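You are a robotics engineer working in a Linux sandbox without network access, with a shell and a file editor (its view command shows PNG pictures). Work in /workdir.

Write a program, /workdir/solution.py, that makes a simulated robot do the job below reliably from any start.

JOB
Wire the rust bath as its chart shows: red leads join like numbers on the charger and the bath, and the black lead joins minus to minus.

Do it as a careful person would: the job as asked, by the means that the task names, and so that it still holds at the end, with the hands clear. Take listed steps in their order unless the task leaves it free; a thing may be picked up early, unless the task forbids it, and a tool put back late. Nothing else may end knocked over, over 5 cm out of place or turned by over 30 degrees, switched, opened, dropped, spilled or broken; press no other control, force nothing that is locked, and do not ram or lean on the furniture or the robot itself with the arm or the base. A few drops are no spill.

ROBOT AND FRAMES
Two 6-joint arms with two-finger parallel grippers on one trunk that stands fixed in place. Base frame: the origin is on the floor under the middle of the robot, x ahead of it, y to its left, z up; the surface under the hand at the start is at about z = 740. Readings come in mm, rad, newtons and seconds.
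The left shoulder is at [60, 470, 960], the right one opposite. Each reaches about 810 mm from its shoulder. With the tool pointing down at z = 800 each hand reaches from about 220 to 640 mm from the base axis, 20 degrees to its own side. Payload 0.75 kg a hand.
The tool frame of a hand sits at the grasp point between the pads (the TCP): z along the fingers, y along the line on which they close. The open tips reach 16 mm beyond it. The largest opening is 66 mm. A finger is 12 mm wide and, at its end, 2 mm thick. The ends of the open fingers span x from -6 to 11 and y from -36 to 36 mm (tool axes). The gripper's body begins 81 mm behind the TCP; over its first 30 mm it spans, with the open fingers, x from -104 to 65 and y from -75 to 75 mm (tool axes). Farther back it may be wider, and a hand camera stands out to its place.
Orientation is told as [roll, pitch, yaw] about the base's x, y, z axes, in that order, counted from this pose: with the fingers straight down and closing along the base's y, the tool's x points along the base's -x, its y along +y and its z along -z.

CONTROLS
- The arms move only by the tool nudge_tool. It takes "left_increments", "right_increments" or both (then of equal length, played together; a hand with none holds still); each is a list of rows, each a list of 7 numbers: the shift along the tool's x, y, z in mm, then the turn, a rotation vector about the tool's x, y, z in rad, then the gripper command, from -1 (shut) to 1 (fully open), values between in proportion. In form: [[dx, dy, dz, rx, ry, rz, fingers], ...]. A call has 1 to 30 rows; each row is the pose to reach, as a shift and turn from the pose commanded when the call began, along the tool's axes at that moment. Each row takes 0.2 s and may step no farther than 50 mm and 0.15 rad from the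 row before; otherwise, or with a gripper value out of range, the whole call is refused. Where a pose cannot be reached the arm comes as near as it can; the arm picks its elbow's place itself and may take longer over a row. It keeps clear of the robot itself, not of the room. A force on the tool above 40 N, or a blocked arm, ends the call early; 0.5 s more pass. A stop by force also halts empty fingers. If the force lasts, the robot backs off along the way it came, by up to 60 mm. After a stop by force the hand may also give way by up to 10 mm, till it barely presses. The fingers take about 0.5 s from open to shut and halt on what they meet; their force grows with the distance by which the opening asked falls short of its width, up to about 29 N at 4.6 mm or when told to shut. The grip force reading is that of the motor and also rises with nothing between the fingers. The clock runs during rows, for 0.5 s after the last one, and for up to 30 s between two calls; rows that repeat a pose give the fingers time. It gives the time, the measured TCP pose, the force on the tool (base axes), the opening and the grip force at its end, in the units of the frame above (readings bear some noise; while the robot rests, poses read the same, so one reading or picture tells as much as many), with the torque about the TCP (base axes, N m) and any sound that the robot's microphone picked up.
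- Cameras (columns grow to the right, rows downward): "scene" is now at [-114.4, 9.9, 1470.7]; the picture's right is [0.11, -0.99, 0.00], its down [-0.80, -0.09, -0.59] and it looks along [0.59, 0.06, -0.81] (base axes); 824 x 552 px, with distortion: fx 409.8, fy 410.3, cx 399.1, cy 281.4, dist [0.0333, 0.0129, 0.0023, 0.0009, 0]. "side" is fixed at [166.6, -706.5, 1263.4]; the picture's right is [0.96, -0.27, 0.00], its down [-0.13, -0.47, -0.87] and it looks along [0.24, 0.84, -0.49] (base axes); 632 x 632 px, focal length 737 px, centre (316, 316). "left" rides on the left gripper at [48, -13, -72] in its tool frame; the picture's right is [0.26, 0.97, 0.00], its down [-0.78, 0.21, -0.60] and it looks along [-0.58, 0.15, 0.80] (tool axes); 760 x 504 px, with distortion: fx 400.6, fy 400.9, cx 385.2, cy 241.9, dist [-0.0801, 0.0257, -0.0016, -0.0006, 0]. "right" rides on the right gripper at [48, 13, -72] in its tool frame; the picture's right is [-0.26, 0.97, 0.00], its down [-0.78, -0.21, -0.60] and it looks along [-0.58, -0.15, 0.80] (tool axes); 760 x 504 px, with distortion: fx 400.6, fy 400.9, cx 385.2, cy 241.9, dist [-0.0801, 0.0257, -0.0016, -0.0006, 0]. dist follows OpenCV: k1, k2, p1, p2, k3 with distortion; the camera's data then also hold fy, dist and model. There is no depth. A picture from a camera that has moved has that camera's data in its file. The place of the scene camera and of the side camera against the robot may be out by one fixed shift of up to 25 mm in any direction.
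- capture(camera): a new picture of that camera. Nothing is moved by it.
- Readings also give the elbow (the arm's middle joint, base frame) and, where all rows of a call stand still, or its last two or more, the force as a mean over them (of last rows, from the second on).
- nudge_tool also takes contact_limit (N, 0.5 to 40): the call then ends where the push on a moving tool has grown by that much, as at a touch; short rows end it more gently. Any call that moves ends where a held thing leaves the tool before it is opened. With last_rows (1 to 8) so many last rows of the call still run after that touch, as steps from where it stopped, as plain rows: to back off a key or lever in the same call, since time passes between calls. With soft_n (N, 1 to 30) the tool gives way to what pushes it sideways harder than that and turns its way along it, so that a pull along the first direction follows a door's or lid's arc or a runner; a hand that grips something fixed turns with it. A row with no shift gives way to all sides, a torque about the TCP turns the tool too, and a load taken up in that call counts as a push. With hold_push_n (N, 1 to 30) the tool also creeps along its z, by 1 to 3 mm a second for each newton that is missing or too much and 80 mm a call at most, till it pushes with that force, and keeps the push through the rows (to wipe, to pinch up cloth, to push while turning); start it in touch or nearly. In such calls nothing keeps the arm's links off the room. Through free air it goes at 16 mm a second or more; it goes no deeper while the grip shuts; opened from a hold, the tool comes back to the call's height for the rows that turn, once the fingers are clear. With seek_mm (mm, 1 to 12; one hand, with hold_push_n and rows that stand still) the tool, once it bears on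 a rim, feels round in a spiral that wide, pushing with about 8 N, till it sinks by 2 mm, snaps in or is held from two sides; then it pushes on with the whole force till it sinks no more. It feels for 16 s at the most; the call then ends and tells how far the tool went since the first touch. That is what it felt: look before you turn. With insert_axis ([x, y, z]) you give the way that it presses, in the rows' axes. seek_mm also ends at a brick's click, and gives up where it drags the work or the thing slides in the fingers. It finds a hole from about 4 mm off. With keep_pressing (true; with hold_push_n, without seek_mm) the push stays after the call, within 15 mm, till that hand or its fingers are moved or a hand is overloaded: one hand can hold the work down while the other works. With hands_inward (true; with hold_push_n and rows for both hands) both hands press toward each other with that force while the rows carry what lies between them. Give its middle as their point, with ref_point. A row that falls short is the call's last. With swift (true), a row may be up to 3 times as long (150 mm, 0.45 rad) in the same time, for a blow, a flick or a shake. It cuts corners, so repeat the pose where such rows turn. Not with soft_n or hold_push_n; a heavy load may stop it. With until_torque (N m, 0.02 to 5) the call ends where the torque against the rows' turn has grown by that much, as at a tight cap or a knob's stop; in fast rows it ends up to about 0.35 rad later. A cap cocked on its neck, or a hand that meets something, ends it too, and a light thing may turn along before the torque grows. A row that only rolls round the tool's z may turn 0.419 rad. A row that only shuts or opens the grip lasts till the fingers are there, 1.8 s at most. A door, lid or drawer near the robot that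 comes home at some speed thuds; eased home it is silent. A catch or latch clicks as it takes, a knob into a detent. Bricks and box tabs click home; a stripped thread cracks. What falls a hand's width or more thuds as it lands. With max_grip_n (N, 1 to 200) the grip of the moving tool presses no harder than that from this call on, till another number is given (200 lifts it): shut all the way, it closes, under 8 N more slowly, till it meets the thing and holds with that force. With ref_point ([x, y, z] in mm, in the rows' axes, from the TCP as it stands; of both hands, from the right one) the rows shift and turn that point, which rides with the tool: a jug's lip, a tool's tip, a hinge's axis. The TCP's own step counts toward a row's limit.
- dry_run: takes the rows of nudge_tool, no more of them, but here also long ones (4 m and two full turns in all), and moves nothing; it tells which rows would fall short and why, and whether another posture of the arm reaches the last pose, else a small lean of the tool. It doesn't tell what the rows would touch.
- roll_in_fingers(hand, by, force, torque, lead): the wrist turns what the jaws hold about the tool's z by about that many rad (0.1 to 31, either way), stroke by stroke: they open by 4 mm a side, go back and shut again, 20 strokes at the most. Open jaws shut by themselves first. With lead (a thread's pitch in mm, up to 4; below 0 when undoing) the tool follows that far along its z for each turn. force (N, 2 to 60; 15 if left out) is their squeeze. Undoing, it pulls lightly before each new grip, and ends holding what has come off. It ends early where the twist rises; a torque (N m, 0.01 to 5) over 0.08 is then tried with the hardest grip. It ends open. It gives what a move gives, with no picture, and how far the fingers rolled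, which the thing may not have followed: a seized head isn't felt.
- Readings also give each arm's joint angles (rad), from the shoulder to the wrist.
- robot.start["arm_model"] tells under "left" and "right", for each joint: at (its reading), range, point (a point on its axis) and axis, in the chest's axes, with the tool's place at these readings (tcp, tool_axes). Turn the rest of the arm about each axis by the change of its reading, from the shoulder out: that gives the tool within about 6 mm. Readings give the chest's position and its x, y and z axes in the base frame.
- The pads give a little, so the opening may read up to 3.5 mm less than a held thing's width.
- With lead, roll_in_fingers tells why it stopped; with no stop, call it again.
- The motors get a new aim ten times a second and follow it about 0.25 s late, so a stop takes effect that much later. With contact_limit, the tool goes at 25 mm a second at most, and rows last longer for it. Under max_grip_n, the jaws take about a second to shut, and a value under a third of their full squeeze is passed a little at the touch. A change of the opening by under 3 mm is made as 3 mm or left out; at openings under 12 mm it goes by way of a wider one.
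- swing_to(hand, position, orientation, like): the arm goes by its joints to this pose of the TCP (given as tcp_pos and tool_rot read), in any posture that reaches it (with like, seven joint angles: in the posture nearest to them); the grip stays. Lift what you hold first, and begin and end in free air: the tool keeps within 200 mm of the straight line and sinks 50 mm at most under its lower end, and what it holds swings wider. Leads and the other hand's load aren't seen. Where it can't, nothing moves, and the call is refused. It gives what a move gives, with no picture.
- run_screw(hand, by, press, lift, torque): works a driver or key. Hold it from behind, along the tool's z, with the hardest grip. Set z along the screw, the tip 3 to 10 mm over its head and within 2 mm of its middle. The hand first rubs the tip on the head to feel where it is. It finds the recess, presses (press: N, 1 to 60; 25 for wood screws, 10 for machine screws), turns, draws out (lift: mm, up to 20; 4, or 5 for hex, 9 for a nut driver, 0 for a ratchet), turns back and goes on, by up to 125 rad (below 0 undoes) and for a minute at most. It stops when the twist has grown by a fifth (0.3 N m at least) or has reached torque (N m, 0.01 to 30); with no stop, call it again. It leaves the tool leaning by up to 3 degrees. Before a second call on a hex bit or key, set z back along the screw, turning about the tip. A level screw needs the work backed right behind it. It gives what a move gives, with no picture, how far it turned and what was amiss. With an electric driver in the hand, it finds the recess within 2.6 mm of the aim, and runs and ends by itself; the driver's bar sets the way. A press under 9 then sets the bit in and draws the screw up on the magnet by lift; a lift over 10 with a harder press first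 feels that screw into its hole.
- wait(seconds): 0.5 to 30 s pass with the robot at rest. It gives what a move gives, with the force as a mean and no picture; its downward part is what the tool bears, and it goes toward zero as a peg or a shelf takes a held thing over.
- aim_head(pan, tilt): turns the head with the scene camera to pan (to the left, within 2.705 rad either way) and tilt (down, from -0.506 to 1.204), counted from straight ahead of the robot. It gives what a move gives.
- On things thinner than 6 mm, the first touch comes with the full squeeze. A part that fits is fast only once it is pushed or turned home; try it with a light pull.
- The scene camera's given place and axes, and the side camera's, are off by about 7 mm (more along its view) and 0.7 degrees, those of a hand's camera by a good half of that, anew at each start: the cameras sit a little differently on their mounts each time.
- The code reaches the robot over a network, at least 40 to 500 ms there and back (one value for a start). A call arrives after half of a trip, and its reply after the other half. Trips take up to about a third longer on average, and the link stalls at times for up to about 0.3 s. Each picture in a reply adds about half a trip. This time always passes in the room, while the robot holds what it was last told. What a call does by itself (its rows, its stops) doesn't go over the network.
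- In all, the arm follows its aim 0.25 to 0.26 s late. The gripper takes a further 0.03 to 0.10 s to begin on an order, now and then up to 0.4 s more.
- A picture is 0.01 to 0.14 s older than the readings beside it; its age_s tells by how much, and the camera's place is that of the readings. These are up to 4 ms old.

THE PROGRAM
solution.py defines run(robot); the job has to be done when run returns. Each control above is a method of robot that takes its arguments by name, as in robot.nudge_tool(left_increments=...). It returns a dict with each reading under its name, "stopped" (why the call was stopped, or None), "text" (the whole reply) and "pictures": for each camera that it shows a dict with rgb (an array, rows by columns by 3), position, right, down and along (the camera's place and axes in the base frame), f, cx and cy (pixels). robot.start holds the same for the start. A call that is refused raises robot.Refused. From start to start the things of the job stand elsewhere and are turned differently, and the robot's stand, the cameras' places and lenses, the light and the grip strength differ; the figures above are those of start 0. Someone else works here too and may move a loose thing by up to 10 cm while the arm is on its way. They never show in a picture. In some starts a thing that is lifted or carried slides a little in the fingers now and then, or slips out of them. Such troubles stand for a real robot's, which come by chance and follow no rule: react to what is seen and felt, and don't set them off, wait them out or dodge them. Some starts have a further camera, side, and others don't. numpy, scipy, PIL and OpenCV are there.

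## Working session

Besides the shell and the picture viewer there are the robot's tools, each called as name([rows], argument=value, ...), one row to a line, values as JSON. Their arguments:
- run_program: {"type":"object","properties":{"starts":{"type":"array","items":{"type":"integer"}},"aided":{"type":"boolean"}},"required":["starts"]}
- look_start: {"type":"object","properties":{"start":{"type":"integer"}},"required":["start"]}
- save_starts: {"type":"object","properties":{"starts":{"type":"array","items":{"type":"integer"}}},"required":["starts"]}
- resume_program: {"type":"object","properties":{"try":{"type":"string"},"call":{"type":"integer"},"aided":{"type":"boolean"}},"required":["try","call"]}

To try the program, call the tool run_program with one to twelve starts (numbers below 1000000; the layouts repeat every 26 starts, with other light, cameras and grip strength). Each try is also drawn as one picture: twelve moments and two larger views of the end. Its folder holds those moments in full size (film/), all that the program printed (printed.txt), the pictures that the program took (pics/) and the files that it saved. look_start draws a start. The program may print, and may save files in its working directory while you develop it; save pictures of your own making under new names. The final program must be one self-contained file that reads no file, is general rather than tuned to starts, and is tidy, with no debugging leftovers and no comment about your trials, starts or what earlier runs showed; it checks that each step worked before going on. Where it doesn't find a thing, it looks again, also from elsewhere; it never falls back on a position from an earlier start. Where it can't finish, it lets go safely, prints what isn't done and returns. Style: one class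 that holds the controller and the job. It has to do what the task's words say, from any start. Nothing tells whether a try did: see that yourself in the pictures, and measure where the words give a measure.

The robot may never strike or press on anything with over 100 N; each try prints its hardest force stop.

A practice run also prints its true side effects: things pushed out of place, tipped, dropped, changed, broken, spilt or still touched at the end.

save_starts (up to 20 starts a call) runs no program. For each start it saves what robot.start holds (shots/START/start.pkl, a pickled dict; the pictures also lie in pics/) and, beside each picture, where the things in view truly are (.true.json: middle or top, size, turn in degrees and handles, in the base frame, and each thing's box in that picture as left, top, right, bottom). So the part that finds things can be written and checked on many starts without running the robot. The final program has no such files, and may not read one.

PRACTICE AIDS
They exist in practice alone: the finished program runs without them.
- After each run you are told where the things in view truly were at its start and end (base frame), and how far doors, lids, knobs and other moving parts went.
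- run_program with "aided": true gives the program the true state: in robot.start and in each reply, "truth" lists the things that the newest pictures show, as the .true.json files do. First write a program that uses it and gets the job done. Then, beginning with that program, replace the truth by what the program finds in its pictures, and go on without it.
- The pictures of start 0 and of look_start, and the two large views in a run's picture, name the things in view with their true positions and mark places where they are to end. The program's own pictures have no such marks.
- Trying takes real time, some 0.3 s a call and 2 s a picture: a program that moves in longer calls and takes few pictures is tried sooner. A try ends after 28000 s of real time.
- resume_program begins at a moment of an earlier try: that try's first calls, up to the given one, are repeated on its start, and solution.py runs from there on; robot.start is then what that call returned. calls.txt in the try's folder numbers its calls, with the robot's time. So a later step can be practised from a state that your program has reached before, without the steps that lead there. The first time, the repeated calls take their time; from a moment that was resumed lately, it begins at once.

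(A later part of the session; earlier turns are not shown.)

```bash
cd /workdir; wc -l vis.py dev.py geo.py ctl.py debug.py; sed -n 1,480p ctl.py
```

```text
  326 vis.py
  124 dev.py
   78 geo.py
  946 ctl.py
  110 debug.py
 1584 total
class Mishap(Exception):
    """A step did not go as it should."""


class Wiring:
    """Joins the charger and the bath, one plug at a time, in an order that keeps the cords off the empty sockets."""

    CHARGER_ORDER = ("minus", "4", "3", "2", "1")
    BATH_ORDER = ("2", "1", "minus", "3", "4")
    SLANT = np.radians(51)
    SEAT = np.array([2.4, 0, 13.6])
    LOOKOUTS = np.array([(70, 20, 85, 0.6), (45, 12, 35, 0.25), (20, 8, 13, 0)])

    def __init__(self, robot):
        self.robot = robot
        self.last = robot.start
        self.shoulder = {hand: np.array(self.last["chest position"]) + np.array(self.last["chest axes"]).T
                         @ robot.start["arm_model"][hand]["point"][1] for hand in SIDES}
        self.grip = {hand: 66. for hand in SIDES}
        self.lag = {hand: np.zeros(6) for hand in SIDES}
        self.mount = {}
        for hand in SIDES:
            p, R = self.pose(hand)
            view = make_view(robot.start["pictures"][hand])
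            at, axes = R.T @ (view.p - p), R.T @ view.R
            self.mount[hand] = Bag(told_p=at, told_R=axes, p=at, R=axes, quality=0.)
        self.offset = {hand: np.zeros(3) for hand in SIDES}
        self.devices = [charger_model(), bath_model()]
        for device in self.devices:
            device.p, device.heading, device.seen_by = None, 0., {}
        self.plugs = []
        self.leads = {}
        self.held = None
        self.scene = None
        self.table = np.zeros(CELLS.shape[:2], bool)

    # ---------------------------------------------------------------- moving

    def pose(self, hand):
        return (np.array(self.last[hand + "_tcp_pos"], float),
                Rotation.from_euler("xyz", self.last[hand + "_tool_rot"]).as_matrix() @ STRAIGHT_DOWN)

    def width(self, hand):
        return self.last[hand + "_grip_width"]

    def chain(self, hand, change=np.zeros(6)):
        """The tool's pose on the chest and its Jacobian, with the joints turned by change from their readings."""
        model, angles = self.robot.start["arm_model"][hand], self.last[hand + "_joint angles"]
        R, shift, joints = np.eye(3), np.zeros(3), []
        for i, more in zip(JOINTS, change):
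            axis, point = R @ model["axis"][i], R @ model["point"][i] + shift
            joints.append((axis, point))
            swing = turn(axis * (angles[i] + more - model["at"][i]))
            R, shift = swing @ R, swing @ (shift - point) + point
        p = R @ model["tcp"] + shift
        return p, R @ np.transpose(model["tool_axes"]), np.stack([np.r_[np.cross(axis, p - point), axis] for axis, point in joints], 1)

    def joint_step(self, hand, twist):
        """The turns of the joints that shift and turn the tool by twist."""
        p, R, _ = self.chain(hand)
        goal, step, weight = (p + twist[:3], turn(twist[3:]) @ R), np.zeros(6), np.repeat([1, 200], 3)
        for _ in range(3):
            *pose, J = self.chain(hand, step)
            J = J * weight[:, None]
            step = step + np.linalg.solve(J.T @ J + 25 * np.eye(6), J.T @ (twist_between(pose, goal) * weight))
        return step

    def send(self, hand, poses, origin=None, **options):
        """Plays poses, counted from origin, on one hand."""
        p, R = origin or self.pose(hand)
        fingers = float(np.clip(self.grip[hand] / 33 - 1, -1, 1))
        rows = [[*map(float, R.T @ (q - p)), *map(float, turn_of(R.T @ Q)), fingers] for q, Q in poses]
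        try:
            self.last = self.robot.nudge_tool(**{hand + "_increments": rows}, **options)
        except self.robot.Refused as refusal:
            raise Mishap(f"a move was refused: {refusal}")
        if self.last["stopped"]:
            self.lag[hand] = PLAY * [0, 1, 0, 0, 0, 0]
        if self.held and "snap" in self.last["text"]:
            self.held.home = True
        if self.held and self.held.hand == hand and self.width(hand) < 8 and not (self.held.stands or self.held.home):
            self.held.plug.p, self.held.plug.seen = np.r_[self.pose(hand)[0][:2], LYING], False
            self.held = None
            raise Mishap("the plug slipped out of the fingers")
        if self.last["stopped"]:
            raise Mishap(f"the {hand} arm was stopped: {self.last['stopped']}")

    def angles(self, hand, p, R):
        """Heading, lean and roll of a pose, with the heading counted round from the way the arm points."""
        heading, roll, lean = Rotation.from_matrix(R @ STRAIGHT_DOWN).as_euler("ZXY")
        arm = heading_of(p - 200 * R[:, 2] - self.shoulder[hand])
        return np.array([arm + wrapped(heading - arm), -lean, roll])

    def path(self, hand, start, goal, step):
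        """Poses from start to goal: in a straight line, or bowed toward the shoulder and upward as reach, room and cord ask."""
        a, b = self.angles(hand, *start), self.angles(hand, *goal)
        inward, far = level(heading_of(self.shoulder[hand] - (start[0] + goal[0]) / 2)), np.linalg.norm(goal[0] - start[0])

        def comfort(poses):
            return np.min([(self.ease(hand, p, R), self.room(hand, p - self.offset[hand], R, self.grip[hand]) / 100,
                            self.slack(p - self.offset[hand]) / 400) for p, R in poses], 0)

        enough, paths = np.minimum(comfort([start, goal]), 0.3) - [0.12, 0.04, 0.03], []
        for bow in sorted((x * inward + z * UP for x in (0, 30, 60, 100) for z in (0, 35, 70, 110)), key=np.linalg.norm):
            n = int(max((far + 3 * np.linalg.norm(bow)) / step, np.linalg.norm(b - a) / 0.115)) + 1
            poses = [(start[0] + k * (goal[0] - start[0]) + bow * np.sin(np.pi * k), tool_axes(*(a + k * (b - a))))
                     for k in np.arange(1, n + 1) / n]
            spare = (comfort(poses) - enough).min()
            if spare >= 0 or (far < 100 and np.linalg.norm(b - a) < 0.5):
                return poses
            paths.append((spare - np.linalg.norm(bow) / 1000, poses))
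        return max(paths, key=lambda path: path[0])[1]

    def move(self, hand, p, R, within=None, step=35.):
        """Goes straight to a pose through free air, then corrects on the readings till it is within so many mm."""
        for _ in range(6):
            poses = [self.pose(hand)] + self.path(hand, self.pose(hand), (p, R), step)
            if len(poses) <= 3:
                self.creep(hand, p, R)
            else:
                self.send(hand, poses[1:21])
                self.lag[hand] = PLAY * np.sign(self.joint_step(hand, 0.2 * twist_between(*poses[:21][-2:])))
            if len(poses) <= 21:
                break
        for _ in range(5):
            miss = twist_between(self.pose(hand), (p, R))
            if np.linalg.norm(miss[:3]) > 45 or np.linalg.norm(miss[3:]) > 0.25:
                raise Mishap(f"the {hand} arm fell short")
            if not within or np.linalg.norm(miss * [1, 1, 0.5, 100, 100, 100]) < within:
                break
            self.creep(hand, p, R)

    def creep(self, hand, p, R, free=True, push=0.):
        """A short, exact move. Each joint is told to go further by the lag of its friction, and by what it gives under
        a downward push (N) on the held pin. In free air that lag is known anew for each joint that moves."""
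        start, lag, J = self.pose(hand), self.lag[hand], self.chain(hand)[2]
        step = self.joint_step(hand, twist_between(start, (p, R)))
        way = step + self.joint_step(hand, np.r_[-2 * np.sign(push) * UP, 0, 0, 0])
        lead = np.where(np.abs(way) > 0.0008, np.sign(way) * PLAY, np.clip(lag, -PLAY, PLAY))
        if push:
            lead = lead + J.T @ np.r_[-push * UP, np.cross(R @ (self.held.p + TIP * self.held.axis), -push * UP)] / STIFFNESS
        knots = [lag, lead, lead + step]
        changes = [a + k * (b - a) for a, b in zip(knots, knots[1:])
                   for n in [int(np.linalg.norm(J @ (b - a) * np.repeat([1, 150], 3)) / (5 if push else 14)) + 1] for k in np.arange(1, n + 1) / n]
        self.send(hand, [self.chain(hand, change)[:2] for change in changes[-30:]], self.chain(hand, lag)[:2])
        moved = -self.joint_step(hand, twist_between(self.pose(hand), start))
        lag = lead + step - moved
        self.lag[hand] = np.where(np.abs(moved) > 0.0026, np.sign(moved) * PLAY, np.clip(lag, -PLAY, PLAY)) if free else lag

    def lower(self, hand, p, R, doubt):
        """Lowers the hand on the vertical through p till it rests lightly on something, which is due within doubt mm of p.

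        Returns how high above p it stands."""
        now = self.pose(hand)[0][2] - p[2]
        for height in np.arange(doubt + 4, -doubt - 5, -2.5):
            if height < now - 1:
                self.creep(hand, p + height * UP, R, free=height > doubt)
                before, now = now, self.pose(hand)[0][2] - p[2]
                if height + 2.2 < now < doubt + 1 and now > before - 1.2:
                    break
        return now

    def bear(self, hand, R, push):
        """Presses the held plug down with push (N) till it sinks no further."""
        line = self.pose(hand)[0]
        for _ in range(6):
            before = self.pose(hand)[0][2]
            self.creep(hand, np.r_[line[:2], before], R, free=False, push=push)
            if self.pose(hand)[0][2] > before - 0.7:
                break

    def set_grip(self, hand, width, force=200.):
        self.grip[hand] = width
        self.send(hand, [self.pose(hand)] * 3, max_grip_n=force)

    def park(self, hand):
        home = np.array([300., 430 * SIDES[hand], 1030])
        p, R = self.pose(hand)
        if np.linalg.norm(p - home) < 40:
            return
        try:
            if p[2] < 930:
                self.move(hand, np.r_[p[:2] - unit(p[:2] - self.shoulder[hand][:2]) * (p[0] > 380) * 30, 950], R)
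            self.grip[hand] = 66.
            self.move(hand, home, STRAIGHT_DOWN, step=45.)
        except Mishap:
            try:
                self.last = self.robot.swing_to(hand=hand, position=home.tolist(), orientation=[0., 0., 0.],
                                                like=list(self.robot.start[hand + "_joint angles"]))
            except self.robot.Refused as refusal:
                raise Mishap(f"the {hand} arm can't get clear: {refusal}")

    # ---------------------------------------------------------------- reach and room

    def ease(self, hand, p, R):
        """How far the arm stays from its limits at a pose: at least 1 when at ease, below 0 when it can't get there."""
        upper, fore = 305.9, 300.
        wrist = p - 200 * R[:, 2] - self.shoulder[hand]
        far = np.linalg.norm(wrist)
        if not 150 < far < 600:
            return -1 - abs(far - 600) / 100
        out, rise = level(heading_of(wrist)), np.arcsin(wrist[2] / far)
        shoulder = rise + np.arccos((upper ** 2 + far ** 2 - fore ** 2) / (2 * upper * far))
        slope = rise - np.arccos((fore ** 2 + far ** 2 - upper ** 2) / (2 * fore * far))
        forearm, side, z = out * np.cos(slope) + UP * np.sin(slope), np.cross(UP, out), R[:, 2]
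        hinge = unit(np.cross(forearm, z))
        bend = np.arccos(np.clip(forearm @ z, -1, 1))
        twist = np.arctan2(z @ side, z @ np.cross(side, forearm))
        spin = np.arctan2(R[:, 1] @ np.cross(z, hinge), R[:, 1] @ hinge)
        facing = wrapped(heading_of(np.cross(R[:, 1], UP)) - heading_of(wrist))
        return min((598 - far) / 40, (shoulder - 0.2) / 0.1, (bend - 0.2) / 0.25, (2.12 - bend) / 0.15,
                   (2.75 - abs(twist)) / 0.3, (2.85 - max(abs(spin), abs(facing))) / 0.3)

    def socket(self, device, name):
        return device.p + turn(UP * device.heading) @ device.sockets[name]

    def slack(self, p):
        """How much cord is to spare with the held plug at p."""
        mate = self.held and self.held.plug.mate
        return CORD - np.linalg.norm(p - (self.socket(*mate.socket) + 30 * UP if mate.socket else mate.p)) if mate else CORD

    def room(self, hand, p, R, width, but=None):
        """The gap between the gripper and the fixed or standing things, leaving aside the plug or device that it works on;
        p is in the scene camera's reckoning."""
        local, finger = gripper_points(hand, width)
        points = local @ R.T + p
        gaps = [points[~finger, 2].min() - TABLE - 9,
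                box_distance(points + self.offset[hand], np.array([-130., 0, 633]), 0, [300, 900, 200]).min() - 5]
        for device in self.devices:
            if device.p is None:
                continue
            doubt = -5 if device is but else 0.08 * np.linalg.norm(local - [0, 0, 15], axis=1)
            for x, deep, wide, top in device.solids:
                centre = device.p + x * level(device.heading) + (top - 100 - device.top) * UP
                resting = finger * any(plug is but and plug.p[2] > top for plug in self.plugs)
                gaps.append((box_distance(points, centre, device.heading, [deep, wide, 100]) - doubt + 16 * resting).min())
            gaps += [box_distance(points, self.socket(device, name) + UP * 20, 0, [7, 7, 22]).min() for name in device.filled]
            gaps.append(box_distance(points, np.array([device.p[0] + 240, 0, 850]), 0, [100, 900, 180]).min())
        for plug in self.plugs:
            if plug.socket is None and plug.seen and plug is not but and points[:, 2].min() < plug.p[2] + 33:
                gaps.append(box_distance(points, plug.p, heading_of(plug.axis), [14, 6, 6]).min() + 7)
        return min(gaps)

    def grasp(self, p, axis, slant, roll, flip=False):
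        """The pose and the opening that take a lying plug, with the fingers at slant to its axis and their tips on the table."""
        R = tool_axes(heading_of(axis) + np.pi * (not flip), slant - np.pi / 2, roll)
        width = 31 - 22 * abs(roll)
        low = -np.min(np.stack(grid((-1.6, 8.3), (-width / 2 - 2, width / 2 + 2), [15]), 1) @ R[2])
        rise = unit(UP - R[:, 1] * R[2, 1])
        return p - axis * (10 if slant < 1.1 else 2) + rise * (low - 7.5) / rise[2], R, width

    def grasp_merit(self, hand, plug, p, axis, style):
        q, R, width = self.grasp(p, axis, *style)
        merit = min(1, *(self.ease(hand, q + self.offset[hand] + UP * up, R) for up in (0, 90)))
        return min(merit, (self.room(hand, q, R, width, plug) - 2) / 12) if merit > 0 else merit

    def sure_merit(self, hand, plug, p, axis, slant, swing):
        """The merit of a grasp for plugging that still holds if the plug lies turned by swing, either way."""
        merit = 1.
        for angle in (0, swing, -swing):
            if merit > 0:
                merit = min(merit, self.grasp_merit(hand, plug, p, turn(UP * angle) @ axis, (slant, 0, False)))
        return merit

    def best_grasp(self, hand, plug, to_insert, at=None):
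        """The best way for a hand to take a plug, as it lies or at another pose, as (merit, style); merit is below 0 if
        there is none. Ways that have failed count less."""
        p, axis = at or (plug.p, plug.axis)
        ways = [(self.grasp_merit(hand, plug, p, axis, style) * (0.85 - 1.5 * abs(roll) - 0.7 * (UPRIGHT - slant)), style)
                for slant in (UPRIGHT, 1.25) for roll in (0, -0.13, 0.13, -0.24, 0.24, -0.33, 0.33)
                for style in [(slant, roll, False), (slant, roll, True)][:2 - to_insert]]
        if to_insert:
            ways.append((self.sure_merit(hand, plug, p, axis, self.SLANT, 0.12), (self.SLANT, 0, False)))
        return max((merit * 0.4 ** plug.tried.count((hand, style)), style) for merit, style in ways)

    def plugging_pose(self, hand, socket, heading, held, back=0., aside=0., up=0., lean=0.):
        """The pose that holds the tip of the pin so far before a socket, to the hand's own side of it and above it."""
        R, left = tool_axes(heading, self.SLANT), np.cross(UP, level(heading))
        R = turn(left * lean) @ aligning(R @ held.axis, -UP) @ R
        return socket - back * level(heading) + aside * SIDES[hand] * left + up * UP - R @ (held.p + TIP * held.axis), R

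    def best_heading(self, hand, device, name):
        """The best side from which a hand can plug into a socket, as (merit, heading)."""
        axis = np.array([np.sin(self.SLANT), 0, np.cos(self.SLANT)])
        held = Bag(p=9 * axis + [-4, 0, 3], axis=axis)
        socket = self.socket(device, name)
        shift = device.seen_by[hand].p - device.p if hand in device.seen_by else self.offset[hand]
        ranked = []
        for heading in device.heading + np.radians(np.arange(-60, 61, 7.5)):
            poses = [self.plugging_pose(hand, socket, heading, held, *at) for at in ((0, 0, -16), (0, 6, 0), (28, 0, 0), *self.LOOKOUTS[1:])]
            merit = min(1, *(self.ease(hand, p + shift, R) for p, R in poses))
            if merit > 0:
                merit = min(merit, *((self.room(hand, p, R, 26, device) - 1) / 8 for p, R in poses))
                merit *= 1 - 0.5 * abs(heading - device.heading)
            ranked.append((merit, heading))
        return max(ranked)

    # ---------------------------------------------------------------- looking

    def look(self, hand):
        """A picture of a hand's camera, placed by the fingers that it sees."""
        view, mount, width = make_view(self.robot.capture(camera=hand)["pictures"][hand]), self.mount[hand], self.width(hand)
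        R = view.R @ mount.told_R.T
        p = view.p - R @ mount.told_p
        if mount.quality < 0.9 and width > 25:
            view.p, view.R = mount.told_p, mount.told_R
            fingers = finger_outline(width)
            fit = fit_outline(view, lambda x: placed(fingers, x[:3] + view.p - turn(x[3:]) @ view.p, turn(x[3:])),
                              [4, 4, 4, .005, .005, .005], [40, 30, 20, 10, 5, 3, 2])
            if fit.good.mean() > max(mount.quality, 0.4):
                back = turn(-fit.x[3:])
                mount.p, mount.R, mount.quality = mount.told_p - back @ fit.x[:3], back @ mount.told_R, fit.good.mean()
        view.p, view.R, view.tcp = p + R @ mount.p, R @ mount.R, p
        view.hidden = finger_mask(view, p, R, width)
        return view

    def open_table(self, eye, spots, margin=4.):
        """Which spots lie before or beside the devices, and are not covered by them as seen from eye."""
        free = spots[:, 0] < max(device.p[0] for device in self.devices) + 70
        for device in self.devices:
            for z in np.linspace(LYING, device.top, 6):
                at = spots + (eye - spots) * (z - LYING) / (eye[2] - LYING)
                free &= box_distance(at, device.p, device.heading, [*device.half, 200]) > margin - 12 * (z > LYING)
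        return free

    def find_devices(self, view):
        for device in self.devices:
            guess = (np.array([520, 50, device.top]), np.eye(3), 300) if device.p is None else (device.p, turn(UP * device.heading), 130)
            found = find_device(view, device, *guess, 0.55, [8, 8, .5, .005, .005, .08], 8)
            if found.score < 0.3:
                raise Mishap(f"the {device.name} is not in sight")
            for known in device.seen_by.values():
                known.p = known.p + found.p - device.p
            device.p, device.heading = found.p, heading_of(found.R[:, 0])

    def loose_plugs(self, view, lift, shift=np.zeros(3)):
        """The plugs that lie on the table or on the charger; shift is where the view's camera takes the scene camera's origin to be."""
        charger, eye = self.devices[0], view.p - shift
        seen = lying_plugs(view, LYING, lift, lambda spots: self.open_table(eye, spots - shift))
        seen += lying_plugs(view, charger.top + 7.5, lift, lambda spots: box_distance(spots - shift, charger.p, charger.heading, [*charger.half, 99]) < 0)
        return [plug for plug in seen if plug.edges > 0.55 and plug.paint > 0.22]

    def looks_empty(self, device, name):
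        """Whether the scene picture shows the bare device where a plug in this socket would hide it."""
        at, (colour, heights) = self.socket(device, name), device.behind_plug
        up, aside = grid(heights, (-3, 0, 3))
        points = at + up[:, None] * UP + aside[:, None] * unit(np.cross(at - self.scene.p, UP))
        return sample(self.scene.paint, colour, project(self.scene, points)).mean() > 0.85

    def survey(self):
        """With the hands out of the way, finds the devices and the loose plugs, and checks the plugged ones."""
        for hand in sorted(SIDES, key=lambda hand: self.pose(hand)[0][2]):
            self.park(hand)
        if self.scene is None:
            self.last = self.robot.aim_head(pan=0.1, tilt=0.9)
        self.scene = make_view(self.robot.capture(camera="scene")["pictures"]["scene"])
        self.find_devices(self.scene)
        for plug in self.plugs:
            plug.seen = False
            if plug.socket and self.looks_empty(*plug.socket):
                print(f"the plug is out of socket {plug.socket[1]} of the {plug.socket[0].name}")
                del plug.socket[0].filled[plug.socket[1]]
                plug.p, plug.socket, plug.stirred = self.socket(*plug.socket), None, True
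        self.follow(self.loose_plugs(self.scene, 0.5))
        self.table |= self.spanned()

    def spanned(self):
        """The cells between the things that stand and lie on the table."""
        points = [device.p + turn(UP * device.heading) @ [0, side * device.half[1], 0] for device in self.devices for side in (1, -1)]
        points += [plug.p + s * plug.axis for plug in self.plugs if plug.socket is None and plug.seen for s in (-24, 30)]
        hull = cv2.convexHull(np.stack(cell_of(np.array(points))[::-1], 1).astype(np.int32))
        return cv2.fillConvexPoly(np.zeros(self.table.shape, np.uint8), hull, 1).astype(bool)

    def follow(self, seen):
        """Matches the plugs in a picture to those that are missing, which stay about where they were unless their lead was
        handled; the rest are new."""
        loose = [plug for plug in self.plugs if plug.socket is None and not plug.seen]
        cost = np.array([[(np.sqrt(np.linalg.norm(a.p - b.p)) + 3 * (1 - a.axis @ b.axis)) * (0.4 if a.stirred else 1)
                          + 1000 * (a.colour != b.colour) - 8 * b.edges - 6 * (a.stirred or not a.missed) for b in seen]
                         for a in loose]).reshape(len(loose), len(seen))
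        new = set(range(len(seen)))
        for i, j in zip(*linear_sum_assignment(np.minimum(cost, 0))):
            if cost[i, j] < 0:
                plug, fit = loose[i], seen[j]
                plug.sure &= not plug.stirred and fit.edges < 0.8 and np.linalg.norm(plug.p - fit.p) < 50
                if not plug.sure:
                    plug.p, plug.axis = fit.p, flat(fit.axis)
                plug.seen, plug.stirred = True, False
                new.remove(j)
        for plug in loose:
            plug.missed = not plug.seen
        for plug in (seen[j] for j in new):
            if sum(known.colour == plug.colour for known in self.plugs if known.mate) < (8 if plug.colour == RED else 2):
                self.plugs.append(Bag(p=plug.p, axis=flat(plug.axis), colour=plug.colour, seen=True, missed=False, stirred=False,
                                      sure=False, mate=None, socket=None, tried=[], laid=[]))
        self.pair()
        if sum(plug.mate is not None for plug in self.plugs) == 10:
            self.plugs = [plug for plug in self.plugs if plug.mate]

    def pair(self):
        """Finds out which plugs are the two ends of one lead, which lies stretched across the table, by following the cords."""
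        for colour in (RED, DARK):
            single = [plug for plug in self.plugs if plug.mate is None and plug.colour == colour and plug.seen]
            left = [i for i, plug in enumerate(single) if plug.axis[1] > 0]
            right = [i for i, plug in enumerate(single) if plug.axis[1] <= 0]
            if not left or not right:
                continue
            length = cord_lengths(self.scene, np.array([plug.p - 28 * plug.axis for plug in single]), colour)
            spans = np.array([[single[i].p - single[j].p for j in right] for i in left])
            fits = (np.abs(spans[..., 0]) < 200) & (380 < spans[..., 1]) & (spans[..., 1] < 590)
            for i, j in zip(*linear_sum_assignment(length[left][:, right] + 0.03 * spans[..., 0] ** 2 + 1e6 * ~fits)):
                if fits[i, j]:
                    single[left[i]].mate, single[right[j]].mate = single[right[j]], single[left[i]]

    def match(self, hand, seen):
        """Tells which of the known plugs each one in a hand's picture is (or None), by the pattern that they make."""
        known = [plug for plug in self.plugs if plug.socket is None and plug.seen]
        trust = np.array([plug.edges * ramp(np.linalg.norm((plug.p - self.pose(hand)[0])[:2]), 240, 120) for plug in seen])
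        best = (0., [None] * len(seen))
        for shift in [a.p - b.p for a in seen for b in known if a.colour == b.colour]:
            off = np.linalg.norm((shift - self.offset[hand])[:2])
            gaps = np.array([[np.linalg.norm((a.p - b.p - shift)[:2]) + 99 * (a.colour != b.colour) + 20 * (1 - a.axis @ b.axis)
                              for b in known] for a in seen])
            merit = trust @ np.maximum(1 - gaps.min(1) / 18, 0) + 0.8 - off / 40
            if off < 60 and merit > best[0]:
                best = (merit, [known[gap.argmin()] if gap.min() < 14 else None for gap in gaps])
        return best[1]

    def spot(self, hand, plug):
        """Finds a plug in the picture of a hand above it."""
        seen = [other for other in lying_plugs(self.look(hand), plug.p[2]) if other.edges > 0.5 and other.paint > 0.15]
        matches = self.match(hand, seen)
        for other, known in zip(seen, matches):
            if known is plug:
                return other
        for other, known in zip(seen, matches):
            at = np.r_[(other.p - self.offset[hand])[:2], plug.p[2]]
            if known is None and other.colour == plug.colour and other.edges > 0.62 and np.linalg.norm(at - plug.p) < 50:
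                plug.p, plug.axis, plug.sure = at, flat(other.axis), True
                raise Mishap("the plug lies otherwise than it seemed")
        plug.sure = False
        raise Mishap("the plug is not where it was")

    def viewpoint(self, spot):
        """The merit, the hand and the pose for a look at a spot of the table from nearly straight above."""
        views = []
        for hand in SIDES:
            for aside, lean in zip(*grid(np.arange(-1.5, 1.6, 0.5), (-0.45, -0.2, 0.05))):
                R = tool_axes(heading_of(spot - self.shoulder[hand]) + aside, lean)
                p = spot - R @ [-72, 0, 190]
                merit = min(1, self.ease(hand, p + self.offset[hand], R), (self.room(hand, p, R, 66) - 25) / 20)
                views.append((merit * (0.5 - lean - 0.15 * abs(aside)), hand, p + self.offset[hand], R))
        return max(views, key=lambda view: view[0])

    def search(self, near, found):
        """Looks over the table with the hands' cameras, from near outward, till found() holds."""
        middle = np.mean([device.p for device in self.devices], 0)
        spots = np.stack(grid((200, middle[0] - 150, middle[0]), middle[1] + np.arange(-300, 301, 200), [LYING]), 1)
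        for spot in [np.r_[near[:2], LYING], *sorted(spots, key=lambda spot: np.linalg.norm(spot - near))]:
            merit, hand, p, R = self.viewpoint(spot)
            if merit <= 0:
                continue
            self.park(next(other for other in SIDES if other != hand))
            self.move(hand, np.r_[p[:2], max(p[2], 980)], R)
            self.move(hand, p, R)
            seen = self.loose_plugs(self.look(hand), 6., self.offset[hand])
            new = [plug for plug, known in zip(seen, self.match(hand, seen)) if known is None]
            for plug in new:
                plug.p = np.r_[(plug.p - self.offset[hand])[:2], LYING if plug.p[2] < 790 else self.devices[0].top + 7.5]
            self.follow(new)
            if found():
                return self.park(hand)
        raise Mishap("a plug is nowhere to be seen")

    def gauge(self, view, anew=False):
        """Measures how the plug sits in the fingers, and hides it in the view. Tells whether it saw the plug well."""
        held, mount, width = self.held, self.mount[self.held.hand], self.width(self.held.hand)
        own = Bag(**{**vars(view), "p": mount.p, "R": mount.R, "edge": view.hue})
        own.hidden = finger_mask(own, np.zeros(3), np.eye(3), width + 1, [-SIDES[held.hand]])
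        best = fit_held(own, held.p, held.axis, held.plug.colour)
```

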